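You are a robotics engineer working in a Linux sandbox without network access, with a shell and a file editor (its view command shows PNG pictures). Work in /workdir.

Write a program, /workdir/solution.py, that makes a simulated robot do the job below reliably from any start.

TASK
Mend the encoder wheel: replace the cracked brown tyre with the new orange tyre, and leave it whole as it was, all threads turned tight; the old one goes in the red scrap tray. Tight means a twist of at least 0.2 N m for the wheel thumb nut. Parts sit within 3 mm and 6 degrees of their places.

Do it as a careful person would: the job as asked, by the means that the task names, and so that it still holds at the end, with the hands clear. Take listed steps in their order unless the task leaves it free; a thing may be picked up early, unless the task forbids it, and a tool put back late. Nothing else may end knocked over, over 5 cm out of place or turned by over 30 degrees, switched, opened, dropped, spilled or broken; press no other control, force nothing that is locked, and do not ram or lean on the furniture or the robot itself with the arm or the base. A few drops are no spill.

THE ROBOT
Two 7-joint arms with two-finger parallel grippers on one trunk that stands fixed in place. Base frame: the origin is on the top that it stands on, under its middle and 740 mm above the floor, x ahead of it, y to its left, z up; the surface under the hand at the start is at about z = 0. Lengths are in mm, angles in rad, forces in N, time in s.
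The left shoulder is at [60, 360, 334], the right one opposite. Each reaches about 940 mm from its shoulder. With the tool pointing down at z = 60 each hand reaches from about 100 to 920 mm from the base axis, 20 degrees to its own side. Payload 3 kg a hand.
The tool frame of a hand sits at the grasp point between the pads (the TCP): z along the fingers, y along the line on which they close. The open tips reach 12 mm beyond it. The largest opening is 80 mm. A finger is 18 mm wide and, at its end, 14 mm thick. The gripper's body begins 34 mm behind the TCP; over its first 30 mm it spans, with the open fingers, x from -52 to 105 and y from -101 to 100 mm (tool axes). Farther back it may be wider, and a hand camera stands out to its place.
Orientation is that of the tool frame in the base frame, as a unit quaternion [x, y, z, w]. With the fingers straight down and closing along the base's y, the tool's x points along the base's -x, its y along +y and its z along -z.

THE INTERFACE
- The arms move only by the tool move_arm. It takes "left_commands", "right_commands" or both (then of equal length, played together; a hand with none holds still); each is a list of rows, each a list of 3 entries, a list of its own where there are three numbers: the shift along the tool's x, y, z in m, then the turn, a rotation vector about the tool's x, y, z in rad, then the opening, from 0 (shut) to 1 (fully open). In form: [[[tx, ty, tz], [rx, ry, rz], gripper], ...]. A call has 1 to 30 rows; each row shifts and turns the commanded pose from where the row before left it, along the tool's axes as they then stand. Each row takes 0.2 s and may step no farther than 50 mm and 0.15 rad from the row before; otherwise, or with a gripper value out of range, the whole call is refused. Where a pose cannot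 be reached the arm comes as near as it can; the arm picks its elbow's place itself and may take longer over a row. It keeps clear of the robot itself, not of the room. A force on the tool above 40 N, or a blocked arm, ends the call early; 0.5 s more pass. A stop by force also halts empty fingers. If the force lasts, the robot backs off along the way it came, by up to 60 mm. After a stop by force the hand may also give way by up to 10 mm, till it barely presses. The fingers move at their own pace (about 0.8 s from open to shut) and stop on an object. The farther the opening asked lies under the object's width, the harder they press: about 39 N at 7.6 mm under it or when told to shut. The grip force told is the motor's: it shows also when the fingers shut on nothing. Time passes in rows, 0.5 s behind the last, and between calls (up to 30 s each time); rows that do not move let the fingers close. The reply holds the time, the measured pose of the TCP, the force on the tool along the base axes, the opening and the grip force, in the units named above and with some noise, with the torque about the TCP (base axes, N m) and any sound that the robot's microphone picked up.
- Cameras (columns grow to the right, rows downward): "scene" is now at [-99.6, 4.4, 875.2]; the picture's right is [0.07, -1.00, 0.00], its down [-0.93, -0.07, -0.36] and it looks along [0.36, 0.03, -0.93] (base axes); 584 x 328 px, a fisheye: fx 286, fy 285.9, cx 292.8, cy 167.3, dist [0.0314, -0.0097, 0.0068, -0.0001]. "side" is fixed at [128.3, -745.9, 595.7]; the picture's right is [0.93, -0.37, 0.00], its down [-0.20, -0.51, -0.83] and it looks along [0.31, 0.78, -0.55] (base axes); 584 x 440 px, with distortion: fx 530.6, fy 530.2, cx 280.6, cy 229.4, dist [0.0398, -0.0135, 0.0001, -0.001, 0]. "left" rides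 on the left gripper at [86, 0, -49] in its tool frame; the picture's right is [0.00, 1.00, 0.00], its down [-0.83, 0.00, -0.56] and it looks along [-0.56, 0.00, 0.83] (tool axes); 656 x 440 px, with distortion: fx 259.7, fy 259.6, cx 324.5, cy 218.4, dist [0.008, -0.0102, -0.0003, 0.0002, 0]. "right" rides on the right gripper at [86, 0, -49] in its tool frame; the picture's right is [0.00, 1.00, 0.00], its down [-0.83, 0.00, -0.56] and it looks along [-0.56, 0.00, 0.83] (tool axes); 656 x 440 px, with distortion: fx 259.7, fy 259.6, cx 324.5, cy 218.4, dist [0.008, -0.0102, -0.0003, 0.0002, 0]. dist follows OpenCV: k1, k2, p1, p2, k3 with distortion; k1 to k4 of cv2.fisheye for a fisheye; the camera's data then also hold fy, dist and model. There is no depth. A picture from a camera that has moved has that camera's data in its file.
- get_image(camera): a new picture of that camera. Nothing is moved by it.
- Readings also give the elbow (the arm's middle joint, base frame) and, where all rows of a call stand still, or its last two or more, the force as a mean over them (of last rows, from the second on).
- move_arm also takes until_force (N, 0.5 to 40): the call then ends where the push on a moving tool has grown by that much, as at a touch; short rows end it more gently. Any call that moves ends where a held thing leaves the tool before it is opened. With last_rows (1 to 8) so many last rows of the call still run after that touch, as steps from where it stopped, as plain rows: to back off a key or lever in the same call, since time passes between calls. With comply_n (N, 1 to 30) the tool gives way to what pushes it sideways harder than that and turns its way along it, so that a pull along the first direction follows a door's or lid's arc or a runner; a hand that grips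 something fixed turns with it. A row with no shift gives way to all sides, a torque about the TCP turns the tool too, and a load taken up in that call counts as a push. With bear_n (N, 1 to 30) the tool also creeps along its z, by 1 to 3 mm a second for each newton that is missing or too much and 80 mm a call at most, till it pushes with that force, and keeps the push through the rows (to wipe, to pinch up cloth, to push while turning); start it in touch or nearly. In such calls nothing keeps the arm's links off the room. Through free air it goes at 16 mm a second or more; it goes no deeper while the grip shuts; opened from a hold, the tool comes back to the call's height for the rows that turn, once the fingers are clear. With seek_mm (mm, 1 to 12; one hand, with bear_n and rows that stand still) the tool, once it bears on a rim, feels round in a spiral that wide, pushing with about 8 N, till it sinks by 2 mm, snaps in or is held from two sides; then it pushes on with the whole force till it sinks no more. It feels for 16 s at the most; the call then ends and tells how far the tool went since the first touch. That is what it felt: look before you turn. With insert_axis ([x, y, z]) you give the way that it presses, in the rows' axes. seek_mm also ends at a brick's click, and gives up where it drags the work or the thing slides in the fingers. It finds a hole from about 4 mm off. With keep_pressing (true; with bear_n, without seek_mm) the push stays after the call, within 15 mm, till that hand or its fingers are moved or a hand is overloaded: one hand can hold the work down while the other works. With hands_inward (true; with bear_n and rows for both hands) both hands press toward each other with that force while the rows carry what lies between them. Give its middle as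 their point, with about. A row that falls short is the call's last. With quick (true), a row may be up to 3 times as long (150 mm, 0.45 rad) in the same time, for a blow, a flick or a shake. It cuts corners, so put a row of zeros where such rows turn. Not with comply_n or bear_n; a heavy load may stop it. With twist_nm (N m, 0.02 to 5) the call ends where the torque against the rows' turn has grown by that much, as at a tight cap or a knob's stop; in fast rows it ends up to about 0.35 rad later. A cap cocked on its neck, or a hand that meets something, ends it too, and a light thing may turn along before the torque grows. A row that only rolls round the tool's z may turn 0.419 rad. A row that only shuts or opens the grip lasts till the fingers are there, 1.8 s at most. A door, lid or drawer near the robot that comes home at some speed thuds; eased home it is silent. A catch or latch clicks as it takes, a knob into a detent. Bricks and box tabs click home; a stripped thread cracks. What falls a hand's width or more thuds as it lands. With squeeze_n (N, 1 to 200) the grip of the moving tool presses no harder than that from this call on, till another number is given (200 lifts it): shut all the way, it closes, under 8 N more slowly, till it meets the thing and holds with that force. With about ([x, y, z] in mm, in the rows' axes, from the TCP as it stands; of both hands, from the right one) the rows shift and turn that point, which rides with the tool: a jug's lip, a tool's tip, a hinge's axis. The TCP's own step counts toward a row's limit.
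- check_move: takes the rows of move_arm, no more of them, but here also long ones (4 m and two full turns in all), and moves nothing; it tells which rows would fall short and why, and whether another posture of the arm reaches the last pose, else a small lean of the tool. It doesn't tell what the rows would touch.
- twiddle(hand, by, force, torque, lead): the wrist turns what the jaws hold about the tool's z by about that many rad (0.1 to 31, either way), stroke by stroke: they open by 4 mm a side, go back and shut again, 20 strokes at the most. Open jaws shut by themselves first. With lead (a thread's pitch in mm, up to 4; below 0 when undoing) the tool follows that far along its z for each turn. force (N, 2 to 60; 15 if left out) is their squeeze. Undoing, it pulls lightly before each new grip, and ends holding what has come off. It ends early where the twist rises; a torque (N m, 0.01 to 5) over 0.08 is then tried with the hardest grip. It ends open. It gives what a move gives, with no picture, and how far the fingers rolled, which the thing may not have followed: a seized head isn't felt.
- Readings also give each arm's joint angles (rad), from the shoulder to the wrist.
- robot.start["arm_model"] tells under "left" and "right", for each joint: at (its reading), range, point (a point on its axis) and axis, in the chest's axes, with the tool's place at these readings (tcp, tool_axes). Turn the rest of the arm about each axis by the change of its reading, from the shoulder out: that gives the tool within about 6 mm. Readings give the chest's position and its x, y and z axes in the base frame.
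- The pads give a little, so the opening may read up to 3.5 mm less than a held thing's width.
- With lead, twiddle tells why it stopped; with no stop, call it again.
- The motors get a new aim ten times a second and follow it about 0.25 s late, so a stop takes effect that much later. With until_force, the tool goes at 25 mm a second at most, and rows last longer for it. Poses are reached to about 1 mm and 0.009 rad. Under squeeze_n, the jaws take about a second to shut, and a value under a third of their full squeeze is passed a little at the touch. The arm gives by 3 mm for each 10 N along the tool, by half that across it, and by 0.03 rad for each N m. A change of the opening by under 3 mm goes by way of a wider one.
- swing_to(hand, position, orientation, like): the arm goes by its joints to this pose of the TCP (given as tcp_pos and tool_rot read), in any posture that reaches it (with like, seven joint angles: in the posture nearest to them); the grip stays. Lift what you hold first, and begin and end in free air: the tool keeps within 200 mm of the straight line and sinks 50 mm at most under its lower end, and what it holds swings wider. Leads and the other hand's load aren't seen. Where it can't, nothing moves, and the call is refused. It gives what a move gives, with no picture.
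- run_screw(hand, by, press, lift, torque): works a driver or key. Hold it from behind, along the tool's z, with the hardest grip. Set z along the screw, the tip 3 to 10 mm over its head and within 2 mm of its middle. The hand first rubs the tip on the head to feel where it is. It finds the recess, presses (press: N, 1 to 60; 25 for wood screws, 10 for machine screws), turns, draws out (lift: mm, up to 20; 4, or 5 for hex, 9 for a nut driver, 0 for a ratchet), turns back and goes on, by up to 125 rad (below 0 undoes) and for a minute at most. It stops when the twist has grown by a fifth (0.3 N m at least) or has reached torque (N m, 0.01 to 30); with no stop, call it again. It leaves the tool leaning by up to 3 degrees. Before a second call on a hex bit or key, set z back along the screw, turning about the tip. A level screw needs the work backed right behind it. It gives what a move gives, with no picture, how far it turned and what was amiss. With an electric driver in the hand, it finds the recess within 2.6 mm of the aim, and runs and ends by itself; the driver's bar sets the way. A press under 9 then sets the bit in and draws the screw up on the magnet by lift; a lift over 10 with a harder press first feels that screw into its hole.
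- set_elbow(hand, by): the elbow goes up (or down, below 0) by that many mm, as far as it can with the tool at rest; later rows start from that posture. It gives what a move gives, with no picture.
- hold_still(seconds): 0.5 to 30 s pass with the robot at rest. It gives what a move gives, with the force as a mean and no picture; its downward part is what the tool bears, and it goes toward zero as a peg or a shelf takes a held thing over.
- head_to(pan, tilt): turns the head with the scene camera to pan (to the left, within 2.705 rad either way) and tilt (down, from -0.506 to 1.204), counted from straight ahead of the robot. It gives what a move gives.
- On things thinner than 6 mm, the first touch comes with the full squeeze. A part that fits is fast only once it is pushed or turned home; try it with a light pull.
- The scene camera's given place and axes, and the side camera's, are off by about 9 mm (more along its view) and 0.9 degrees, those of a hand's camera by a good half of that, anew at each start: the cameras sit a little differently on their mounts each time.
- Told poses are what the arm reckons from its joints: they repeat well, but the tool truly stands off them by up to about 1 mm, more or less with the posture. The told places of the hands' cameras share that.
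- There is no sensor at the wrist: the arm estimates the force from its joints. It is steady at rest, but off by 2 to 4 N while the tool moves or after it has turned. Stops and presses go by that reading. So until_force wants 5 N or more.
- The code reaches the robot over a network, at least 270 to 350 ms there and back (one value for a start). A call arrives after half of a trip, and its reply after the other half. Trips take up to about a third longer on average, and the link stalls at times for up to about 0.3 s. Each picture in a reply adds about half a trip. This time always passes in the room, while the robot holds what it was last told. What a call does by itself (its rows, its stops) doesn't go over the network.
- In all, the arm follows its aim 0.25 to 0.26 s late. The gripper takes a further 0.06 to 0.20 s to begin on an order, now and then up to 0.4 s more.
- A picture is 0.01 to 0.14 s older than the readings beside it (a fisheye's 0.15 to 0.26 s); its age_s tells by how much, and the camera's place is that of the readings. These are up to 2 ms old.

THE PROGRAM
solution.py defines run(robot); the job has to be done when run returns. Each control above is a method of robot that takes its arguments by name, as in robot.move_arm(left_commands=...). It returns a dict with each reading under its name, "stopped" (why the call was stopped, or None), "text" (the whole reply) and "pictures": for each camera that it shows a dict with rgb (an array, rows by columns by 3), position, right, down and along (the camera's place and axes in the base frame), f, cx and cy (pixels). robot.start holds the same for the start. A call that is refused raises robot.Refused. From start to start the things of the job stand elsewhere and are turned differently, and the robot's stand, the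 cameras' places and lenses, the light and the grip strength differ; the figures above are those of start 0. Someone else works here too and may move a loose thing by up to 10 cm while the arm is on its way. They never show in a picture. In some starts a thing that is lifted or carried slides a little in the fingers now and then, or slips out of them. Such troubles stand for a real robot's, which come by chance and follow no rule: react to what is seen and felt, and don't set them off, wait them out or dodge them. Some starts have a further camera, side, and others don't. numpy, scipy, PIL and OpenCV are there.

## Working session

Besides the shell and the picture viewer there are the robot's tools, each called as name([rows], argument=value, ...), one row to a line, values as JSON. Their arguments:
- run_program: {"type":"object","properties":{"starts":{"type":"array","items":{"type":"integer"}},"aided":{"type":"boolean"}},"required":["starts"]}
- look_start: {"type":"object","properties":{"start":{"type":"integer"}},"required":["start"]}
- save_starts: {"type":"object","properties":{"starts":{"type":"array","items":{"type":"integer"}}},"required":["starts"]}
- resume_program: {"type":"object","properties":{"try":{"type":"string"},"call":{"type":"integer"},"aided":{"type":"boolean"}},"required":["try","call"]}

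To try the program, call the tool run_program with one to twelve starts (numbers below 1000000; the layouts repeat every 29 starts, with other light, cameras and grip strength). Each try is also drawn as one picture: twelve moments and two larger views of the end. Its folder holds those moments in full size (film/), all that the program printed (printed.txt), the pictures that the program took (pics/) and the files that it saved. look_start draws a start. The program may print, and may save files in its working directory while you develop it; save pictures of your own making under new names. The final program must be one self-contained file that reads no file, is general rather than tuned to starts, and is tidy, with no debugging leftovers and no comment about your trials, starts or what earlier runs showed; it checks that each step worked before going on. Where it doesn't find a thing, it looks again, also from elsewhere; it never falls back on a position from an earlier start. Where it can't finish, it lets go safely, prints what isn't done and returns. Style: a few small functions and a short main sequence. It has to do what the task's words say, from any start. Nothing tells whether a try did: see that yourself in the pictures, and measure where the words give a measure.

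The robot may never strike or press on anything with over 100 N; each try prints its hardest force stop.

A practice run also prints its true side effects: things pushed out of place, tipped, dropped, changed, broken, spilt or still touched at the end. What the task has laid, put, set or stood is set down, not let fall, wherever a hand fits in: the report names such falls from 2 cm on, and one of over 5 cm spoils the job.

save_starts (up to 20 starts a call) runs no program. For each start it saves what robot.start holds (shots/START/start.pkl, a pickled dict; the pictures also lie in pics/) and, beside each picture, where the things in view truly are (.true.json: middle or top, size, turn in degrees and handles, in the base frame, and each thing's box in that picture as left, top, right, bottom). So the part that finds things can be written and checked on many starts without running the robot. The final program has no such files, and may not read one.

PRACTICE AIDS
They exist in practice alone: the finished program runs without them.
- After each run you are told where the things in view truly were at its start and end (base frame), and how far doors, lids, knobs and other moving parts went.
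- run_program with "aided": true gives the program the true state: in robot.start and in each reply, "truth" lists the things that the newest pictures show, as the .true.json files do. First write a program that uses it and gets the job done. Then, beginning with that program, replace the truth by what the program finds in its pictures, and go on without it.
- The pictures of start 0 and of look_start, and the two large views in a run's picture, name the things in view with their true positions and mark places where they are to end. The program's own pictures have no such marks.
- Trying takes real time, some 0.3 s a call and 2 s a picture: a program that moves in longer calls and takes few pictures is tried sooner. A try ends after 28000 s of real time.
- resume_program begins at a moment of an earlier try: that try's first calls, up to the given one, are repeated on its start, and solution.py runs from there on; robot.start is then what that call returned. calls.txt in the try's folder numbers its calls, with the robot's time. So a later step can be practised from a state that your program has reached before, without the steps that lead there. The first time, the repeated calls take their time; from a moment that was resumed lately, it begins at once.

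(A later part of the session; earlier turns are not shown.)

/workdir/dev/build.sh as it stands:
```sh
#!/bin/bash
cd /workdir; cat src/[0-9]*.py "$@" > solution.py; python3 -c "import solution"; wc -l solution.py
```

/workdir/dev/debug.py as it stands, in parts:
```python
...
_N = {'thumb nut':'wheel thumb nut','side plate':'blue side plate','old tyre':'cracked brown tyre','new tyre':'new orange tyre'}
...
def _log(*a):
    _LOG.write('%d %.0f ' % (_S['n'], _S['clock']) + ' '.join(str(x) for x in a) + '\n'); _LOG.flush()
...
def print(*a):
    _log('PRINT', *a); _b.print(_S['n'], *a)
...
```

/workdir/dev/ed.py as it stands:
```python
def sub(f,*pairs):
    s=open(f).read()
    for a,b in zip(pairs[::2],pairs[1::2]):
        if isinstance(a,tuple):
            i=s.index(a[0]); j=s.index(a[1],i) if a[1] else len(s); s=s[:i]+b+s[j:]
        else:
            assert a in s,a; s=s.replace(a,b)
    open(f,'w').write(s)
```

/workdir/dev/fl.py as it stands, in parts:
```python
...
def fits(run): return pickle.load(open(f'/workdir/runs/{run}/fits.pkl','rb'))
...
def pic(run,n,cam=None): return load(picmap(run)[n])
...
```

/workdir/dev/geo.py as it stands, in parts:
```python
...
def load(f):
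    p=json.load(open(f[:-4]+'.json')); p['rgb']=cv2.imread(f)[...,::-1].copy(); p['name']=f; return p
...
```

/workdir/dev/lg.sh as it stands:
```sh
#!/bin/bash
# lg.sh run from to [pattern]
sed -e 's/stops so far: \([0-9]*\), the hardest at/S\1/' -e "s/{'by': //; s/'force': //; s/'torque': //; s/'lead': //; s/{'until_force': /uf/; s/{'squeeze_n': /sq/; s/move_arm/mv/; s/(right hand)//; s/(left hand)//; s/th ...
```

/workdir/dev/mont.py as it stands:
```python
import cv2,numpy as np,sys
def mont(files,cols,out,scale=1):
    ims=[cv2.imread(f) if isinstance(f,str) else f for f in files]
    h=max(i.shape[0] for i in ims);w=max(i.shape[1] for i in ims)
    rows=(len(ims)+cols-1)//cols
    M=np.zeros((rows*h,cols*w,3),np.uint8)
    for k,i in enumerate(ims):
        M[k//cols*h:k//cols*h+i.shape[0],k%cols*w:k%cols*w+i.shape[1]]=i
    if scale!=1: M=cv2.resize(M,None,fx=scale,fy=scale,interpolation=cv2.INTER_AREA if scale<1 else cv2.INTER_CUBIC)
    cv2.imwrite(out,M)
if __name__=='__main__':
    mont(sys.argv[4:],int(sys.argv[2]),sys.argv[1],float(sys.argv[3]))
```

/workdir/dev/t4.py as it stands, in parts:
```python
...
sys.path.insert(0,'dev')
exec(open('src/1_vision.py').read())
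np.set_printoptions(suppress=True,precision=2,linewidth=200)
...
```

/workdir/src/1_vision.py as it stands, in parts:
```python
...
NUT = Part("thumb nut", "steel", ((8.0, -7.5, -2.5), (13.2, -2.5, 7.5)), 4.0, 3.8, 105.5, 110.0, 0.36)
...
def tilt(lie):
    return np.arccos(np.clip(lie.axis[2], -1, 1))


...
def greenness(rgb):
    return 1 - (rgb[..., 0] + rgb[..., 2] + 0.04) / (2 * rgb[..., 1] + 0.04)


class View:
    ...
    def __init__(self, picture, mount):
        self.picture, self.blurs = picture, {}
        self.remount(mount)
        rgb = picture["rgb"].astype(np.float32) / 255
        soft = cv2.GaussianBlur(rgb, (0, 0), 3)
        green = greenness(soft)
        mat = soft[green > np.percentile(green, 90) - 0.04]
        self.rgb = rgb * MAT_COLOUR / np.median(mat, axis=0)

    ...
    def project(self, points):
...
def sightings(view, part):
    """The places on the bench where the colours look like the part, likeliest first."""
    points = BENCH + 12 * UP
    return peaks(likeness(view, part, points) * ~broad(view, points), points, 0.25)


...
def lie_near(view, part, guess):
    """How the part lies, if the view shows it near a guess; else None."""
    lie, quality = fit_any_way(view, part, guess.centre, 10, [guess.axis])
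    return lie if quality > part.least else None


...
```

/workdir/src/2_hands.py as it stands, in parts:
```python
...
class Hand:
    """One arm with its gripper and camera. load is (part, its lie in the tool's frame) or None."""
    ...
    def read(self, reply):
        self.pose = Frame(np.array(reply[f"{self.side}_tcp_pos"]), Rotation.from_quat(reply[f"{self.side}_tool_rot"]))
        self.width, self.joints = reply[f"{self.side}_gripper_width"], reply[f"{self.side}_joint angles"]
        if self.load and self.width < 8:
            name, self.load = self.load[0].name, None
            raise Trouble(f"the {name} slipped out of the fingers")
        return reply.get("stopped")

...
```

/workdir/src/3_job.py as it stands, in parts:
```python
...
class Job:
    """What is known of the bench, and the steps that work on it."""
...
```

```bash
cd /workdir && python3 - <<'EOF'
import sys; sys.path.insert(0,'dev')
from ed import sub
sub('src/1_vision.py',
'''        green = greenness(soft)
        mat = soft[green > np.percentile(green, 90) - 0.04]
''','''        lit = soft[soft[..., 1] > min(0.2, soft[..., 1].max() / 2)]
        mat = lit[greenness(lit) > np.percentile(greenness(lit), 90) - 0.04]
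''',
'return lie if quality > part.least else None','return lie if quality > 0.8 * part.least else None')
EOF
cat > dev/drops.py <<'EOF'


# ================= development: forced drops =================
_play = Hand.play
_D = {'left': None, 'count': {}, 'rng': None, 'step': 0}
_note = Job.pick_up
def _pick(self, part, *a):
    _D['left'] = None
    _note(self, part, *a)
    if _D['rng'] is None: _D['rng'] = np.random.default_rng(int(self.robot.start['pictures']['scene']['rgb'].sum()))
    key = _D['step']
    if not _D['count'].get(key):
        _D['count'][key] = 1
        if _D['rng'].random() < DROP_P: _D['left'] = int(_D['rng'].integers(0, 22 if key != 1 else 45))
Job.pick_up = _pick
_bring = Job.bring
def _br(self, *a):
    _D['step'] += 1; return _bring(self, *a)
Job.bring = _br
def _pl(self, rows, **o):
    if self.load and _D['left'] is not None and not o:
        if len(rows) > _D['left']:
            k, _D['left'] = _D['left'], None
            w = (self.width + 6) / 80
            rows = rows[:k] + [[r[0], r[1], w] for r in (rows[k:] + [[[0, 0, 0], [0, 0, 0]]] * 3)[:3]] + [[[0, 0, 0], [0, 0, 0], w]] * 2
            _play(self, rows)
            print('DROP', self.load[0].name, self.pose.origin.round())
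            return _play(self, [[[0, 0, 0], [0, 0, 0], 0]])
        _D['left'] -= len(rows)
    return _play(self, rows, **o)
Hand.play = _pl
_find = Job.find
def _fi(self, part):
    lie, view = _find(self, part)
    t = [t for t in view.picture['_truth'] if t['name'] == _N[part.name]]
    _log('FOUND', part.name, lie.centre.round(), 'tilt %.0f' % np.degrees(tilt(lie)), 'TRUE', t and (t[0]['centre'], t[0]['tilt']))
    return lie, view
Job.find = _fi
DROP_P = 1.0
EOF
dev/build.sh dev/debug.py dev/drops.py; for s in 26 27; do W=170 dev/lg.sh 021_start$s 0 999 'held thing|>>> (pick_up|put_|scrap)|thud' | sed 's/ j \[.*\]//'; done
```

```text
1167 solution.py
37 67 >>> pick_up thumb nut
139 269 >>> put_aside
164 310 >>> pick_up side plate
174 327 >>> put_aside
181 336 mv r 30 [197.9, 147.6, 150] yaw 2.52 [ 0. -0.01] w 0.0 g 32.1 F [2.1, 0, -4.8] Tz -0.04 heard: thud stopped in row 22 : the held 
193 355 >>> pick_up old tyre
227 419 >>> scrap
271 479 >>> pick_up new tyre
292 501 mv r 10 [152.3, 263, 36.7] yaw 2.36 [-0.32 0.33] w 0.0 g 37.3 F [0.6, 0.3, 1.3] Tz 0.12 stopped in row 2 : the held thing left th
298 509 >>> pick_up new tyre
319 534 >>> put_aside
340 572 >>> pick_up new tyre
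352 591 >>> put_on
372 617 >>> pick_up side plate
385 644 >>> put_on
411 683 >>> pick_up thumb nut
423 705 >>> put_on
36 60 >>> pick_up thumb nut
120 229 >>> put_aside
145 262 >>> pick_up side plate
153 276 >>> put_aside
175 301 >>> pick_up old tyre
208 360 >>> scrap
211 364 mv l 9 [315.6, -196.2, 150.9] yaw 0.00 [0.01 0.01] w 0.0 g 30.1 F [-1.1, 1.3, -2.1] Tz -0.12 heard: thud stopped in row 9 : the he
231 399 >>> pick_up new tyre
243 416 >>> put_on
259 438 >>> pick_up side plate
272 463 >>> put_on
291 494 >>> pick_up thumb nut
306 515 >>> pick_up thumb nut
318 537 >>> put_on
```

run_program(starts=[4,5,7,9,10,11], aided=true)

```text
start 4: the program ran to its end; ended at 1325 s after 753 calls; force stops 0; side effects: none; picture: runs/022_start4/film.png
truly, at the start (base frame, mm): new orange tyre middle [159.0, 204.0, 8.0], turned 177.0 degrees; blue side plate middle [270.0, -50.0, 91.0], turned -90.0 degrees; wheel thumb nut middle [270.0, -50.0, 105.0], turned -90.0 degrees; cracked brown tyre middle [270.0, -50.0, 76.0], turned -90.0 degrees; scrap top [320.0, -285.0, 4.0], turned -90.0 degrees; leaflet middle [576.0, 23.0, 133.0], turned -91.0 degrees; red scrap tray middle [320.0, -285.0, 14.0], turned -90.0 degrees; smooth black tyre middle [385.0, 150.0, 8.0], turned -90.0 degrees; core tube middle [365.0, -565.0, 26.0], turned -90.0 degrees
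truly, at the end (base frame, mm): new orange tyre middle [270.0, -50.0, 76.0], turned -158.0 degrees; blue side plate middle [269.0, -50.0, 91.0], turned 82.0 degrees; wheel thumb nut middle [270.0, -50.0, 105.0], turned -37.0 degrees; cracked brown tyre middle [319.0, -286.0, 12.0], turned -90.0 degrees; scrap top [320.0, -285.0, 4.0], turned -90.0 degrees; red scrap tray middle [320.0, -285.0, 14.0], turned -90.0 degrees; plunger needle middle [295.0, -560.0, 29.0], turned -90.0 degrees; core tube middle [365.0, -565.0, 26.0], turned -90.0 degrees; small blue seal middle [222.0, -545.0, 4.0], turned -90.0 degrees; plunger needle middle [295.0, -605.0, 29.0], turned -90.0 degrees; needle holder middle [295.0, -605.0, 14.0], turned -90.0 degrees; core tube middle [361.0, -625.0, 26.0], turned -90.0 degrees; small blue seal middle [226.0, -605.0, 4.0], turned -90.0 degrees; plunger needle middle [295.0, -650.0, 29.0], turned -90.0 degrees
118 Trouble: the thumb nut slipped out of the fingers
157 DROP thumb nut [276.  87. 150.]
158 Trouble: the thumb nut slipped out of the fingers
178 Trouble: the side plate slipped out of the fingers
194 DROP side plate [297. 140. 150.]
195 Trouble: the side plate slipped out of the fingers
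316 DROP new tyre [302. 134. 150.]
317 Trouble: the new tyre slipped out of the fingers
335 Trouble: the new tyre has moved
350 Trouble: the new tyre has moved
436 Trouble: the side plate slipped out of the fingers
553 DROP thumb nut [264.  18. 150.]
554 Trouble: the thumb nut slipped out of the fingers
753 The wheel has its new tyre, the nut is tight, and the old tyre is in the tray.

start 5: the program ran to its end; ended at 1350 s after 734 calls; force stops 1, the hardest at 40 N; side effects: none; picture: runs/022_start5/film.png
truly, at the start (base frame, mm): new orange tyre middle [229.0, 256.0, 8.0], turned 67.0 degrees; blue side plate middle [220.0, 50.0, 91.0], turned -90.0 degrees; wheel thumb nut middle [220.0, 50.0, 105.0], turned -90.0 degrees; cracked brown tyre middle [220.0, 50.0, 76.0], turned -90.0 degrees; scrap top [270.0, -185.0, 4.0], turned -90.0 degrees; leaflet middle [506.0, -49.0, 133.0], turned -84.0 degrees; smooth black tyre middle [335.0, 250.0, 8.0], turned -90.0 degrees; red scrap tray middle [270.0, -185.0, 14.0], turned -90.0 degrees
truly, at the end (base frame, mm): new orange tyre middle [220.0, 50.0, 76.0], turned -167.0 degrees; blue side plate middle [220.0, 50.0, 91.0], turned 46.0 degrees; wheel thumb nut middle [220.0, 50.0, 105.0], turned 118.0 degrees; cracked brown tyre middle [271.0, -187.0, 12.0], turned -91.0 degrees; scrap top [270.0, -185.0, 4.0], turned -90.0 degrees; red scrap tray middle [270.0, -185.0, 14.0], turned -90.0 degrees; leaflet middle [554.0, -65.0, 133.0], turned -90.0 degrees; core tube middle [315.0, -465.0, 26.0], turned -90.0 degrees; needle holder middle [245.0, -505.0, 14.0], turned -90.0 degrees; core tube middle [311.0, -525.0, 26.0], turned -90.0 degrees; plunger needle middle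 [245.0, -550.0, 29.0], turned -90.0 degrees
119 DROP thumb nut [220.  51. 150.]
120 Trouble: the thumb nut slipped out of the fingers
128 Trouble: the right hand did not get to [ 557. -269.  150.]: stopped in row 16 (right hand): the force on the tool passed its limit at 40 N (the readings are from after the stop); the commanded pose is now the measured one
187 DROP side plate [247.  91. 150.]
188 Trouble: the side plate slipped out of the fingers
242 DROP old tyre [241. -26. 150.]
243 Trouble: the old tyre slipped out of the fingers
329 DROP new tyre [230. 216. 150.]
330 Trouble: the new tyre slipped out of the fingers
444 DROP side plate [362. -85. 480.]
445 Trouble: the side plate slipped out of the fingers
619 DROP thumb nut [220.  50. 127.]
734 The wheel has its new tyre, the nut is tight, and the old tyre is in the tray.

start 7: the program ran to its end; ended at 851 s after 1330 calls; force stops 0; side effects: none; picture: runs/022_start7/film.png
truly, at the start (base frame, mm): new orange tyre middle [138.0, 184.0, 8.0], turned -109.0 degrees; blue side plate middle [270.0, -50.0, 91.0], turned -90.0 degrees; wheel thumb nut middle [270.0, -50.0, 105.0], turned -90.0 degrees; cracked brown tyre middle [270.0, -50.0, 76.0], turned -90.0 degrees; scrap top [320.0, -285.0, 4.0], turned -90.0 degrees; leaflet middle [540.0, -28.0, 133.0], turned -86.0 degrees; smooth black tyre middle [385.0, 150.0, 8.0], turned -90.0 degrees; core tube middle [365.0, -565.0, 26.0], turned -90.0 degrees; plunger needle middle [295.0, -560.0, 29.0], turned -90.0 degrees; red scrap tray middle [320.0, -285.0, 14.0], turned -90.0 degrees; core tube middle [361.0, -625.0, 26.0], turned -90.0 degrees
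truly, at the end (base frame, mm): new orange tyre middle [102.0, 242.0, 8.0], turned -108.0 degrees; blue side plate middle [321.0, -172.0, 7.0], turned 0.0 degrees; wheel thumb nut middle [269.0, 89.0, 8.0], turned -151.0 degrees; cracked brown tyre middle [318.0, -284.0, 12.0], turned -91.0 degrees; scrap top [320.0, -285.0, 4.0], turned -90.0 degrees; smooth black tyre middle [385.0, 150.0, 8.0], turned -90.0 degrees; leaflet middle [540.0, -28.0, 133.0], turned -86.0 degrees
129 DROP thumb nut [270. -51. 150.]
130 Trouble: the thumb nut slipped out of the fingers
193 DROP side plate [ 321. -173.   64.]
194 Trouble: the side plate slipped out of the fingers
246 DROP old tyre [ 319. -285.   61.]
247 Trouble: the old tyre slipped out of the fingers
311 Trouble: the new tyre has moved
410 Trouble: the right hand finds no clear way
502 Trouble: the right hand finds no clear way
594 Trouble: the right hand finds no clear way
686 Trouble: the right hand finds no clear way
778 Trouble: the right hand finds no clear way
870 Trouble: the right hand finds no clear way
962 Trouble: the right hand finds no clear way
1054 Trouble: the right hand finds no clear way
1146 Trouble: the right hand finds no clear way
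1238 Trouble: the right hand finds no clear way
1330 Trouble: the right hand finds no clear way
1330 Stopped: too many troubles with the new tyre. Not done: put on the new tyre; put back the side plate; screw the thumb nut tight; see that the old tyre is still in the tray; move the hands clear

start 9: the program ran to its end; ended at 988 s after 573 calls; force stops 0; side effects: et worn was dropped, not set down; picture: runs/022_start9/film.png
truly, at the start (base frame, mm): new orange tyre middle [225.0, 119.0, 8.0], turned -40.0 degrees; blue side plate middle [270.0, -50.0, 91.0], turned -90.0 degrees; wheel thumb nut middle [270.0, -50.0, 105.0], turned -90.0 degrees; cracked brown tyre middle [270.0, -50.0, 76.0], turned -90.0 degrees; scrap top [320.0, -285.0, 4.0], turned -90.0 degrees; leaflet middle [559.0, -129.0, 133.0], turned -93.0 degrees; red scrap tray middle [320.0, -285.0, 14.0], turned -90.0 degrees; plunger needle middle [295.0, -560.0, 29.0], turned -90.0 degrees; core tube middle [365.0, -565.0, 26.0], turned -90.0 degrees; smooth black tyre middle [385.0, 150.0, 8.0], turned -90.0 degrees; plunger needle middle [295.0, -605.0, 29.0], turned -90.0 degrees; core tube middle [361.0, -625.0, 26.0], turned -90.0 degrees; needle holder middle [295.0, -605.0, 14.0], turned -90.0 degrees
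truly, at the end (base frame, mm): new orange tyre middle [270.0, -50.0, 76.0], turned -13.0 degrees; blue side plate middle [270.0, -50.0, 91.0], turned -86.0 degrees; wheel thumb nut middle [270.0, -50.0, 105.0], turned -61.0 degrees; cracked brown tyre middle [312.0, -310.0, 12.0], turned 86.0 degrees; scrap top [319.0, -286.0, 4.0], turned -89.0 degrees; red scrap tray middle [319.0, -286.0, 14.0], turned -89.0 degrees; leaflet middle [559.0, -129.0, 133.0], turned -93.0 degrees; plunger needle middle [295.0, -560.0, 29.0], turned -90.0 degrees; core tube middle [365.0, -565.0, 26.0], turned -90.0 degrees; small blue seal middle [222.0, -545.0, 4.0], turned -90.0 degrees; plunger needle middle [295.0, -605.0, 29.0], turned -90.0 degrees; needle holder middle [295.0, -605.0, 14.0], turned -90.0 degrees; core tube middle [361.0, -625.0, 26.0], turned -90.0 degrees; small blue seal middle [226.0, -605.0, 4.0], turned -90.0 degrees
117 DROP thumb nut [271. -49. 148.]
118 Trouble: the thumb nut slipped out of the fingers
232 DROP old tyre [ 298. -164.  150.]
233 Trouble: the old tyre slipped out of the fingers
283 Trouble: the fingers met something on their way to the old tyre
328 DROP new tyre [270. -49. 130.]
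329 Trouble: the new tyre slipped out of the fingers
410 DROP side plate [300.  97. 150.]
411 Trouble: the side plate slipped out of the fingers
573 The wheel has its new tyre, the nut is tight, and the old tyre is in the tray.

start 10: the program ran to its end; ended at 1097 s after 601 calls; force stops 0; side effects: none; picture: runs/022_start10/film.png
truly, at the start (base frame, mm): new orange tyre middle [188.0, -20.0, 8.0], turned 154.0 degrees; blue side plate middle [270.0, 0.0, 91.0], turned -90.0 degrees; wheel thumb nut middle [270.0, 0.0, 105.0], turned -90.0 degrees; cracked brown tyre middle [270.0, 0.0, 76.0], turned -90.0 degrees; scrap top [320.0, -235.0, 4.0], turned -90.0 degrees; leaflet middle [576.0, 88.0, 133.0], turned -91.0 degrees; smooth black tyre middle [385.0, 200.0, 8.0], turned -90.0 degrees; red scrap tray middle [320.0, -235.0, 14.0], turned -90.0 degrees; core tube middle [365.0, -515.0, 26.0], turned -90.0 degrees
truly, at the end (base frame, mm): new orange tyre middle [270.0, 0.0, 76.0], turned 134.0 degrees; blue side plate middle [270.0, 0.0, 91.0], turned 76.0 degrees; wheel thumb nut middle [270.0, 0.0, 105.0], turned 2.0 degrees; cracked brown tyre middle [316.0, -240.0, 12.0], turned -90.0 degrees; scrap top [320.0, -235.0, 4.0], turned -90.0 degrees; red scrap tray middle [320.0, -235.0, 14.0], turned -90.0 degrees; core tube middle [365.0, -515.0, 26.0], turned -90.0 degrees; plunger needle middle [295.0, -555.0, 29.0], turned -90.0 degrees; needle holder middle [295.0, -555.0, 14.0], turned -90.0 degrees; core tube middle [361.0, -575.0, 26.0], turned -90.0 degrees; small blue seal middle [226.0, -555.0, 4.0], turned -90.0 degrees; plunger needle middle [295.0, -600.0, 29.0], turned -90.0 degrees
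114 DROP thumb nut [278. 141.  59.]
115 Trouble: the thumb nut slipped out of the fingers
184 DROP side plate [320. 139.  18.]
246 DROP new tyre [268.  -0. 134.]
247 Trouble: the new tyre slipped out of the fingers
276 DROP side plate [270.  -1. 150.]
277 Trouble: the side plate slipped out of the fingers
407 DROP thumb nut [ 350. -104.  479.]
408 Trouble: the thumb nut slipped out of the fingers
601 The wheel has its new tyre, the nut is tight, and the old tyre is in the tray.

start 11: the program ran to its end; ended at 1310 s after 795 calls; force stops 0; side effects: none; picture: runs/022_start11/film.png
truly, at the start (base frame, mm): new orange tyre middle [164.0, 201.0, 8.0], turned -107.0 degrees; blue side plate middle [270.0, -50.0, 91.0], turned -90.0 degrees; wheel thumb nut middle [270.0, -50.0, 105.0], turned -90.0 degrees; cracked brown tyre middle [270.0, -50.0, 76.0], turned -90.0 degrees; scrap top [320.0, -285.0, 4.0], turned -90.0 degrees; leaflet middle [548.0, -127.0, 133.0], turned -101.0 degrees; smooth black tyre middle [385.0, 150.0, 8.0], turned -90.0 degrees; red scrap tray middle [320.0, -285.0, 14.0], turned -90.0 degrees; core tube middle [365.0, -565.0, 26.0], turned -90.0 degrees
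truly, at the end (base frame, mm): new orange tyre middle [270.0, -50.0, 76.0], turned 147.0 degrees; blue side plate middle [293.0, 87.0, 15.0], turned -109.0 degrees; wheel thumb nut middle [271.0, 93.0, 8.0], turned 160.0 degrees; cracked brown tyre middle [317.0, -285.0, 12.0], turned 164.0 degrees; scrap top [320.0, -286.0, 4.0], turned -90.0 degrees; smooth black tyre middle [385.0, 150.0, 8.0], turned -90.0 degrees; leaflet middle [548.0, -127.0, 133.0], turned -101.0 degrees; red scrap tray middle [320.0, -286.0, 14.0], turned -90.0 degrees
120 DROP thumb nut [271. -50. 150.]
121 Trouble: the thumb nut slipped out of the fingers
183 DROP side plate [303. 144. 150.]
184 Trouble: the side plate slipped out of the fingers
240 DROP old tyre [ 304. -224.  150.]
241 Trouble: the old tyre slipped out of the fingers
284 Trouble: the old tyre has moved
410 DROP new tyre [255.  34. 150.]
411 Trouble: the new tyre slipped out of the fingers
523 Trouble: the side plate has moved
551 Trouble: the side plate has moved
574 Trouble: the side plate has moved
602 Trouble: the side plate has moved
625 Trouble: the side plate has moved
648 Trouble: the side plate has moved
679 Trouble: the side plate has moved
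702 Trouble: the side plate has moved
725 Trouble: the side plate has moved
748 Trouble: the side plate has moved
771 Trouble: the side plate has moved
794 Trouble: the side plate has moved
794 Stopped: too many troubles with the side plate. Not done: put back the side plate; screw the thumb nut tight; see that the old tyre is still in the tray; move the hands clear
```

```bash
cd /workdir; for s in 4 5 7 9 10 11; do echo == $s; W=170 dev/lg.sh 022_start$s 0 1999 'FOUND|DROP' | sed 's/PRINT//; s/FOUND//; s/\. / /g; s/\.\]/]/g; s/thumb //; s/side //; s/ tyre//' | cut -d' ' -f1,3- | head -28 | tr '\n' ';'; echo; done;  W=200 dev/lg.sh 022_start5 119 160 'POSE|>>>|q 0.[4-9]|q 0.3[6-9]'
```

```text
== 4
34  nut [269 -50 107] tilt 0 TRUE ([270, -50, 105], 0);124  nut [269 -50 114] tilt 0 TRUE ([270, -50, 113], 0);157  DROP nut [276 87 150];166  nut [274 80 11] tilt 0 TRUE ([275, 80, 8], 0);170  plate [269 -50 93] tilt 0 TRUE ([270, -50, 91], 0);181  plate [269 -51 93] tilt 0 TRUE ([270, -50, 91], 0);194  DROP plate [297 140 150];202  plate [296 89 18] tilt 28 TRUE ([296, 90, 18], 29);206  old [269 -50 77] tilt 0 TRUE ([270, -50, 76], 0);257  old [ 317 -287 15] tilt 0 TRUE ([319, -286, 12], 0);285  new [158 201 11] tilt 0 TRUE ([159, 204, 8], 0);316  DROP new [302 134 150];326  new [292 68 25] tilt 36 TRUE ([293, 68, 23], 37);341  new [292 68 25] tilt 36 TRUE ([293, 68, 23], 37);356  new [292 68 25] tilt 36 TRUE ([293, 68, 23], 37);389  new [ 374 -157 11] tilt 0 TRUE ([375, -156, 8], 0);417  new [269 -51 77] tilt 0 TRUE ([270, -50, 76], 0);421  plate [301 93 15] tilt 22 TRUE ([301, 94, 16], 23);445  plate [293 176 7] tilt 180 TRUE ([293, 177, 7], 180);509  plate [290 154 8] tilt 0 TRUE ([290, 155, 7], 0);535  plate [269 -50 92] tilt 0 TRUE ([269, -50, 91], 0);539  nut [258 74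 2] tilt 180 TRUE ([253, 74, 8], 0);553  DROP nut [264 18 150];563  nut [290 66 12] tilt 180 TRUE ([293, 66, 8], 180);626  nut [288 88 11] tilt 0 TRUE ([290, 88, 8], 0);737  nut [269 -50 107] tilt 0 TRUE ([270, -50, 105], 0);750  old [ 318 -287 15] tilt 0 TRUE ([319, -286, 12], 0);
== 5
37  nut [218 50 107] tilt 0 TRUE ([220, 50, 105], 0);119  DROP nut [220 51 150];132  nut [219 51 114] tilt 0 TRUE ([220, 50, 113], 0);170  nut [269 -71 12] tilt 0 TRUE ([271, -72, 8], 0);174  plate [218 50 93] tilt 0 TRUE ([220, 50, 91], 0);187  DROP plate [247 91 150];200  plate [351 296 8] tilt 180 TRUE ([351, 295, 9], 170);205  old [218 51 78] tilt 0 TRUE ([220, 50, 76], 0);242  DROP old [241 -26 150];262  old [219 50 78] tilt 0 TRUE ([220, 50, 76], 0);299  old [ 269 -186 16] tilt 0 TRUE ([271, -187, 12], 0);315  new [227 256 12] tilt 0 TRUE ([229, 256, 8], 0);329  DROP new [230 216 150];339  new [202 303 11] tilt 0 TRUE ([204, 303, 8], 180);377  new [268 189 11] tilt 0 TRUE ([270, 188, 8], 180);422  new [218 51 78] tilt 0 TRUE ([220, 50, 76], 180);426  plate [351 296 8] tilt 180 TRUE ([351, 295, 9], 170);444  DROP plate [362 -85 480];455  plate [432 -66 8] tilt 180 TRUE ([433, -67, 7], 180);502  plate [331 8 8] tilt 180 TRUE ([331, 7, 7], 180);558  plate [176 -85 8] tilt 0 TRUE ([176, -85, 7], 0);599  plate [218 51 93] tilt 0 TRUE ([220, 50, 91], 0);603  nut [269 -71 12] tilt 0 TRUE ([271, -72, 8], 0);619  DROP nut [220 50 127];716  nut [218 50 107] tilt 0 TRUE ([220, 50, 105], 0);731  old [ 269 -186 16] tilt 0 TRUE ([271, -187, 12], 0);
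== 7
39  nut [269 -51 107] tilt 0 TRUE ([270, -50, 105], 0);129  DROP nut [270 -51 150];135  nut [269 -51 114] tilt 0 TRUE ([270, -50, 113], 0);175  nut [268 88 11] tilt 0 TRUE ([269, 89, 8], 0);179  plate [269 -51 92] tilt 0 TRUE ([270, -50, 91], 0);193  DROP plate [ 321 -173 64];200  plate [ 321 -173 8] tilt 0 TRUE ([321, -172, 7], 0);204  old [269 -51 77] tilt 0 TRUE ([270, -50, 76], 0);246  DROP old [ 319 -285 61];251  old [ 316 -284 15] tilt 0 TRUE ([318, -284, 12], 0);275  new [139 182 11] tilt 0 TRUE ([138, 184, 8], 0);320  new [103 239 12] tilt 0 TRUE ([102, 242, 8], 0);412  new [103 239 12] tilt 0 TRUE ([102, 242, 8], 0);504  new [103 239 12] tilt 0 TRUE ([102, 242, 8], 0);596  new [103 239 12] tilt 0 TRUE ([102, 242, 8], 0);688  new [103 239 12] tilt 0 TRUE ([102, 242, 8], 0);780  new [103 239 12] tilt 0 TRUE ([102, 242, 8], 0);872  new [103 239 12] tilt 0 TRUE ([102, 242, 8], 0);964  new [103 239 12] tilt 0 TRUE ([102, 242, 8], 0);1056  new [103 239 12] tilt 0 TRUE ([102, 242, 8], 0);1148  new [103 239 12] tilt 0 TRUE ([102, 242, 8], 0);1240  new [103 239 12] tilt 0 TRUE ([102, 242, 8], 0);
== 9
37  nut [269 -49 107] tilt 0 TRUE ([270, -50, 105], 0);117  DROP nut [271 -49 148];123  nut [269 -49 114] tilt 0 TRUE ([270, -50, 113], 0);163  nut [315 92 12] tilt 0 TRUE ([316, 92, 8], 0);167  plate [269 -49 93] tilt 0 TRUE ([270, -50, 91], 0);191  plate [304 188 8] tilt 0 TRUE ([305, 188, 7], 0);195  old [270 -49 77] tilt 0 TRUE ([270, -50, 76], 0);232  DROP old [ 298 -164 150];270  old [ 303 -230 13] tilt 54 TRUE ([298, -238, 28], 140);292  old [ 310 -309 16] tilt 0 TRUE ([312, -310, 12], 180);313  new [223 119 11] tilt 0 TRUE ([225, 119, 8], 0);328  DROP new [270 -49 130];333  new [272 -51 85] tilt 20 TRUE ([273, -51, 84], 20);364  new [248 93 11] tilt 0 TRUE ([249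, 92, 8], 0);393  new [269 -50 78] tilt 0 TRUE ([270, -50, 76], 0);397  plate [305 188 9] tilt 0 TRUE ([305, 188, 7], 0);410  DROP plate [300 97 150];418  plate [304 175 9] tilt 0 TRUE ([304, 174, 7], 0);443  plate [270 -49 93] tilt 0 TRUE ([270, -50, 91], 0);447  nut [315 92 13] tilt 0 TRUE ([316, 92, 8], 0);554  nut [269 -49 107] tilt 0 TRUE ([270, -50, 105], 0);568  old [ 311 -309 15] tilt 0 TRUE ([312, -310, 12], 180);
== 10
34  nut [268 -1 107] tilt 0 TRUE ([270, 0, 105], 0);114  DROP nut [278 141 59];150  nut [247 167 11] tilt 180 TRUE ([249, 167, 8], 180);166  plate [268 -1 93] tilt 0 TRUE ([270, 0, 91], 0);184  DROP plate [320 139 18];193  plate [319 138 8] tilt 0 TRUE ([320, 138, 7], 0);197  old [268 -1 78] tilt 0 TRUE ([270, 0, 76], 0);224  old [ 314 -241 16] tilt 0 TRUE ([316, -240, 12], 0);230  new [185 -22 12] tilt 0 TRUE ([188, -20, 8], 0);246  DROP new [268 -0 134];259  new [267 -1 78] tilt 0 TRUE ([270, 0, 76], 0);263  plate [319 137 8] tilt 0 TRUE ([320, 138, 7], 0);276  DROP plate [270 -1 150];284  plate [347 161 8] tilt 180 TRUE ([348, 162, 7], 180);345  plate [318 137 8] tilt 0 TRUE ([319, 138, 7], 0);374  plate [268 -1 92] tilt 0 TRUE ([270, 0, 91], 0);389  nut [247 167 12] tilt 180 TRUE ([249, 167, 8], 180);407  DROP nut [ 350 -104 479];423  nut [ 348 -112 12] tilt 180 TRUE ([351, -112, 8], 180);486  nut [278 139 11] tilt 0 TRUE ([280, 140, 8], 0);592  nut [268 -1 107] tilt 0 TRUE ([270, 0, 105], 0);596  old [ 314 -241 16] tilt 0 TRUE ([316, -240, 12], 0);
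== 11
34  nut [269 -50 107] tilt 0 TRUE ([270, -50, 105], 0);120  DROP nut [271 -50 150];126  nut [269 -51 114] tilt 0 TRUE ([270, -50, 113], 0);166  nut [269 92 12] tilt 0 TRUE ([271, 92, 8], 0);170  plate [269 -51 93] tilt 0 TRUE ([270, -50, 91], 0);183  DROP plate [303 144 150];200  plate [297 86 12] tilt 180 TRUE ([293, 87, 15], 135);204  old [270 -50 77] tilt 0 TRUE ([270, -50, 76], 0);240  DROP old [ 304 -224 150];261  old [ 293 -159 10] tilt 0 TRUE ([294, -159, 8], 0);314  old [ 227 -161 11] tilt 0 TRUE ([228, -161, 8], 0);350  old [ 317 -285 14] tilt 0 TRUE ([317, -285, 12], 0);377  new [164 199 11] tilt 0 TRUE ([164, 201, 8], 0);410  DROP new [255 34 150];420  new [236 69 22] tilt 0 TRUE ([241, 70, 16], 18);451  new [314 207 11] tilt 0 TRUE ([315, 207, 8], 0);495  new [270 -51 77] tilt 0 TRUE ([270, -50, 76], 0);517  plate [297 86 14] tilt 180 TRUE ([293, 87, 15], 135);545  plate [297 86 15] tilt 180 TRUE ([293, 87, 15], 135);568  plate [297 86 14] tilt 180 TRUE ([293, 87, 15], 135);596  plate [297 86 13] tilt 180 TRUE ([293, 87, 15], 135);619  plate [297 86 14] tilt 180 TRUE ([293, 87, 15], 135);642  plate [297 86 13] tilt 180 TRUE ([293, 87, 15], 135);673  plate [297 86 12] tilt 180 TRUE ([293, 87, 15], 135);696  plate [297 86 15] tilt 180 TRUE ([293, 87, 15], 135);719  plate [297 86 15] tilt 180 TRUE ([293, 87, 15], 135);742  plate [297 86 14] tilt 180 TRUE ([293, 87, 15], 135);765  plate [297 86 14] tilt 180 TRUE ([293, 87, 15], 135);
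120 232 >>> free_hands
121 233 >>> find thumb nut
121 233 >>> look_at
122 233 POSE vantage right [219.7 50.5 150. ] yaw -0.00 [ 0. 0. -1.] clear 26 strain 0 cpu 0.1
125 236 FIT fit_any_way<lie_among thumb nut [208.12 58.65 8.5 ] [ 45. -13.] up q 0.42 TRUE [220, 50, 113] 0 70.0 err [ -11.9 8.7 -104.5]
125 236 FIT fit_any_way<lie_among thumb nut [204.14 56.99 16.69] [ 47. -11.] up q 0.42 TRUE [220, 50, 113] 0 70.0 err [-15.9 7. -96.3]
125 236 FIT fit_any_way<lie_among thumb nut [216.36 64.11 0.52] [-40. 34.] DOWN q 0.43 TRUE [220, 50, 113] 0 70.0 err [ -3.6 14.1 -112.5]
125 236 FIT fit_any_way<lie_among thumb nut [212.53 57.41 4.77] [-41. 15.] DOWN q 0.46 TRUE [220, 50, 113] 0 70.0 err [ -7.5 7.4 -108.2]
125 236 FIT fit_any_way<lie_among thumb nut [212.93 58.28 5.75] [-55. 15.] DOWN q 0.45 TRUE [220, 50, 113] 0 70.0 err [ -7.1 8.3 -107.3]
125 236 FIT fit_any_way<lie_among thumb nut [218.39 63.13 -4.8 ] [ 35. -32.] up q 0.39 TRUE [220, 50, 113] 0 70.0 err [ -1.6 13.1 -117.8]
125 236 FIT fit_any_way<lie_among thumb nut [250.54 112.21 0.56] [23. 13.] up q 0.37 TRUE [220, 50, 113] 0 70.0 err [ 30.5 62.2 -112.4]
125 236 FIT fit_any_way<lie_among thumb nut [252.26 113.45 6.35] [-18. -19.] DOWN q 0.37 TRUE [220, 50, 113] 0 70.0 err [ 32.3 63.5 -106.7]
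125 236 FIT fit_any_way<lie_among thumb nut [ 506.8 -306.8 -4.8] [-37. -23.] up q 0.36 TRUE [220, 50, 113] 0 70.0 err [ 286.8 -356.8 -117.8]
125 236 FIT fit_any_way<lie_among thumb nut [ 473.2 -273.2 28.8] [33. 49.] DOWN q 0.37 TRUE [220, 50, 113] 0 70.0 err [ 253.2 -323.2 -84.2]
125 236 FIT fit_any_way<lie_among thumb nut [ 473.2 -273.2 28.8] [-32. -3.] DOWN q 0.36 TRUE [220, 50, 113] 0 70.0 err [ 253.2 -323.2 -84.2]
125 236 FIT fit_any_way<lie_among thumb nut [ 506.8 -306.8 -4.8] [-47. -31.] up q 0.38 TRUE [220, 50, 113] 0 70.0 err [ 286.8 -356.8 -117.8]
125 236 FIT fit_any_way<lie_among thumb nut [ 473.2 -273.2 26.26] [ -8. -78.] up q 0.43 TRUE [220, 50, 113] 0 70.0 err [ 253.2 -323.2 -86.7]
125 236 FIT fit_any_way<lie_among thumb nut [ 556.8 -268.8 -4.8] [-31. -5.] up q 0.53 TRUE [220, 50, 113] 0 70.0 err [ 336.8 -318.8 -117.8]
125 236 FIT fit_any_way<lie_among thumb nut [ 556.8 -268.8 -1.02] [ 64. -24.] DOWN q 0.67 TRUE [220, 50, 113] 0 70.0 err [ 336.8 -318.8 -114. ]
125 236 FIT fit_any_way<lie_among thumb nut [ 523.2 -235.2 28.8] [-12. 78.] DOWN q 0.54 TRUE [220, 50, 113] 0 70.0 err [ 303.2 -285.2 -84.2]
125 236 FIT fit_any_way<lie_among thumb nut [ 523.2 -242.01 28.8 ] [ 27. -45.] DOWN q 0.65 TRUE [220, 50, 113] 0 70.0 err [ 303.2 -292. -84.2]
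125 236 FIT fit_any_way<lie_among thumb nut [ 541.75 -248.15 19.12] [-59. -6.] up q 0.55 TRUE [220, 50, 113] 0 70.0 err [ 321.8 -298.2 -93.9]
125 236 FIT fit_any_way<lie_among thumb nut [ 527.48 -246.84 26.18] [ 38. -52.] up q 0.64 TRUE [220, 50, 113] 0 70.0 err [ 307.5 -296.8 -86.8]
125 236 >>> look_at
126 236 POSE vantage right [ 556.8 -268.8 150. ] yaw -0.00 [ 0. 0. -1.] clear 32 strain 0 cpu 0.1
128 251 >>> free_hands
128 251 >>> find thumb nut
128 251 >>> look_at
129 251 POSE vantage right [219.7 50.5 150. ] yaw -0.00 [ 0. 0. -1.] clear 26 strain 0 cpu 0.1
132 256 FIT fit_any_way<lie_among thumb nut [214.21 61.37 -3.27] [ 43. -18.] up q 0.41 TRUE [220, 50, 113] 0 70.0 err [ -5.8 11.4 -116.3]
132 256 FIT fit_any_way<lie_among thumb nut [209.71 56.16 -2.16] [57. -9.] up q 0.42 TRUE [220, 50, 113] 0 70.0 err [ -10.3 6.2 -115.2]
132 256 FIT fit_any_way<lie_among thumb nut [210.57 62.66 13.07] [-44. 31.] DOWN q 0.43 TRUE [220, 50, 113] 0 70.0 err [ -9.4 12.7 -99.9]
132 256 FIT fit_any_way<lie_among thumb nut [211.25 62.72 11.56] [-44. 31.] DOWN q 0.44 TRUE [220, 50, 113] 0 70.0 err [ -8.7 12.7 -101.4]
132 256 FIT fit_any_way<lie_among thumb nut [208.95 62.05 17.87] [-58. 21.] DOWN q 0.44 TRUE [220, 50, 113] 0 70.0 err [-11.1 12.1 -95.1]
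132 256 FIT fit_any_way<lie_among thumb nut [221.69 64.05 -4.8 ] [ 40. -23.] up q 0.38 TRUE [220, 50, 113] 0 70.0 err [ 1.7 14. -117.8]
132 256 FIT fit_any_way<lie_among thumb nut [242.16 106.56 15.15] [21. 19.] up q 0.37 TRUE [220, 50, 113] 0 70.0 err [ 22.2 56.6 -97.9]
132 256 FIT fit_any_way<lie_among thumb nut [254.81 113.09 2.52] [-16. -27.] DOWN q 0.38 TRUE [220, 50, 113] 0 70.0 err [ 34.8 63.1 -110.5]
132 256 FIT fit_any_way<lie_among thumb nut [308.42 47.47 28.8 ] [0. 0.] DOWN q 0.37 TRUE [220, 50, 113] 0 70.0 err [ 88.4 -2.5 -84.2]
132 256 FIT fit_any_way<lie_among thumb nut [318.36 47.37 23.86] [-14. 3.] DOWN q 0.38 TRUE [220, 50, 113] 0 70.0 err [ 98.4 -2.6 -89.1]
132 256 FIT fit_any_way<lie_among thumb nut [218.59 50.52 114.21] [0. 0.] up q 0.51 TRUE [220, 50, 113] 0 70.0 err [-1.4 0.5 1.2]
132 256 FIT fit_any_way<lie_among thumb nut [219.25 50.4 113.65] [-1. 1.] up q 0.53 TRUE [220, 50, 113] 0 70.0 err [-0.8 0.4 0.6]
132 256 FIT fit_any_way<lie_among thumb nut [230.46 49.81 103.75] [-9. -7.] DOWN q 0.40 TRUE [220, 50, 113] 0 70.0 err [10.5 -0.2 -9.2]
132 256 FIT fit_any_way<lie_among thumb nut [225.7 50.5 116.8] [-86. 1.] up q 0.42 TRUE [220, 50, 113] 0 70.0 err [5.7 0.5 3.8]
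132 256 >>> pick_up thumb nut
136 269 FIT fit_any_way<lie_near thumb nut [218.33 50.77 114.53] [0. 0.] up q 0.53 TRUE [220, 50, 113] 0 70.0 err [-1.7 0.8 1.5]
136 269 FIT fit_any_way<lie_near thumb nut [218.89 50.67 114.04] [-1. 1.] up q 0.54 TRUE [220, 50, 113] 0 70.0 err [-1.1 0.7 1. ]
138 272 FIT fit_any_way<lie_near thumb nut [218.58 50.7 114.04] [0. 0.] up q 0.50 TRUE [220, 50, 113] 0 70.0 err [-1.4 0.7 1. ]
138 272 FIT fit_any_way<lie_near thumb nut [219.19 50.62 113.55] [-1. 1.] up q 0.52 TRUE [220, 50, 113] 0 70.0 err [-0.8 0.6 0.6]
139 276 >>> unscrew
142 278 FIT nut_gap<regrip_nut thumb nut [218.69 50.29 113.74] [0. 0.] up q 0.51 TRUE [220, 50, 113] 0 70.0 err [-1.3 0.3 0.7]
148 291 FIT nut_gap<unscrew thumb nut [219.45 51.58 120.81] [0. 0.] up q 0.46 TRUE [220, 51, 120] 0 72.0 err [-0.6 0.6 0.8]
149 293 >>> put_aside
149 293 >>> look_at
150 293 POSE vantage right [219.75 50.38 150. ] yaw -0.00 [ 0. 0. -1.] clear 26 strain 0 cpu 0.1
154 302 >>> set_down
155 302 POSE set_down right [269.99 -71.7 15.39] yaw 1.57 [ 0. 0. -1.] clear 21 strain 0 cpu 0.0
159 309 FIT <genexpr><lie_in_hand thumb nut [268.89 -72.67 52.47] [ 0. -1.] up q 0.54 TRUE [270, -73, 52] 0 -67.0 err [-1.1 0.3 0.5]
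159 309 FIT <genexpr><lie_in_hand thumb nut [268.89 -72.67 52.47] [ 1. -1.] up q 0.54 TRUE [270, -73, 52] 0 -67.0 err [-1.1 0.3 0.5]
```

```bash
cd /workdir && W=200 dev/lg.sh 022_start11 515 524 'FIT|POSE'; W=200 dev/lg.sh 022_start4 326 336 'lie_near|POSE'; cat > /tmp/f.py <<'EOF'
exec(open('/workdir/dev/fl.py').read().split("if __name__")[0])
ims=[]
for run,n in (('022_start5',125),('022_start11',517),('022_start11',523),('022_start4',335),('022_start7',320),('022_start9',270)):
    p=pic(run,n); im=p['rgb'][...,::-1].copy()
    if n==125:
        r=[r for r in fits(run)['fits'] if r['n']==n][0]; v=view(run,r)
        for s in sightings(v,NUT): cv2.circle(im,tuple(v.project(s).astype(int).tolist()),8,(0,0,255),1)
        cv2.circle(im,tuple(v.project(np.array([556.8,-268.8,-1])).astype(int).tolist()),12,(0,255,255),1)
    ims.append(im[::-1,::-1])
mont([cv2.resize(i,None,fx=.75,fy=.75) for i in ims],3,'/workdir/dev/a.png')
EOF
python3 /tmp/f.py
```

```text
517 854 FIT fit_any_way<lie_among side plate [289.59 86.56 -1. ] [0. 0.] up q 0.36 TRUE [293, 87, 15] 135 -109.0 err [ -3.4 -0.4 -16. ]
517 854 FIT fit_any_way<lie_among side plate [297.01 86.13 13.93] [0. 0.] DOWN q 0.58 TRUE [293, 87, 15] 135 -109.0 err [ 4. -0.9 -1.1]
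517 854 FIT fit_any_way<lie_among side plate [296.42 86.07 18.74] [24. -2.] up q 0.44 TRUE [293, 87, 15] 135 -109.0 err [ 3.4 -0.9 3.7]
517 854 FIT fit_any_way<lie_among side plate [294.61 85.45 15.59] [42. -1.] up q 0.37 TRUE [293, 87, 15] 135 -109.0 err [ 1.6 -1.6 0.6]
517 854 FIT fit_any_way<lie_among side plate [312.36 84.6 26.99] [-33. 29.] DOWN q 0.45 TRUE [293, 87, 15] 135 -109.0 err [19.4 -2.4 12. ]
517 854 FIT fit_any_way<lie_among side plate [294.15 86.29 13.87] [-25. 2.] DOWN q 0.59 TRUE [293, 87, 15] 135 -109.0 err [ 1.1 -0.7 -1.1]
517 854 FIT fit_any_way<lie_among side plate [292.52 86.4 13.12] [-42. 4.] DOWN q 0.57 TRUE [293, 87, 15] 135 -109.0 err [-0.5 -0.6 -1.9]
517 854 FIT fit_any_way<lie_among side plate [297.73 85.78 21.42] [-34. -28.] DOWN q 0.41 TRUE [293, 87, 15] 135 -109.0 err [ 4.7 -1.2 6.4]
518 854 POSE pick_up right [297.01 86.13 21.93] yaw 0.52 [ 0. 0. -1.] clear 11 strain 0 cpu 0.1
523 864 FIT fit_any_way<lie_near side plate [286.84 96.26 11.01] [0. 0.] up q 0.09 TRUE [293, 87, 15] 135 -109.0 err [-6.2 9.3 -4. ]
523 864 FIT fit_any_way<lie_near side plate [303.82 87.07 5.41] [0. 0.] DOWN q 0.11 TRUE [293, 87, 15] 135 -109.0 err [10.8 0.1 -9.6]
523 864 FIT fit_any_way<lie_near side plate [293.93 86.74 14.65] [-18. 13.] DOWN q 0.17 TRUE [293, 87, 15] 135 -109.0 err [ 0.9 -0.3 -0.3]
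327 535 POSE pick_up right [291.86 67.51 30.47] yaw -2.09 [-0. -0. -1.] clear 7 strain 0 cpu 0.1
333 549 FIT fit_any_way<lie_near new tyre [293.83 64.09 13.02] [0. 0.] up q 0.10 TRUE [293, 68, 23] 37 86.0 err [ 0.8 -3.9 -10. ]
333 549 FIT fit_any_way<lie_near new tyre [293.2 67.31 23.26] [ 4. -36.] up q 0.48 TRUE [293, 68, 23] 37 86.0 err [ 0.2 -0.7 0.3]
335 552 FIT fit_any_way<lie_near new tyre [295.09 77.26 16.84] [0. 0.] up q 0.08 TRUE [293, 68, 23] 37 86.0 err [ 2.1 9.3 -6.2]
335 552 FIT fit_any_way<lie_near new tyre [293.3 67.59 22.69] [ 3. -39.] up q 0.33 TRUE [293, 68, 23] 37 86.0 err [ 0.3 -0.4 -0.3]
```

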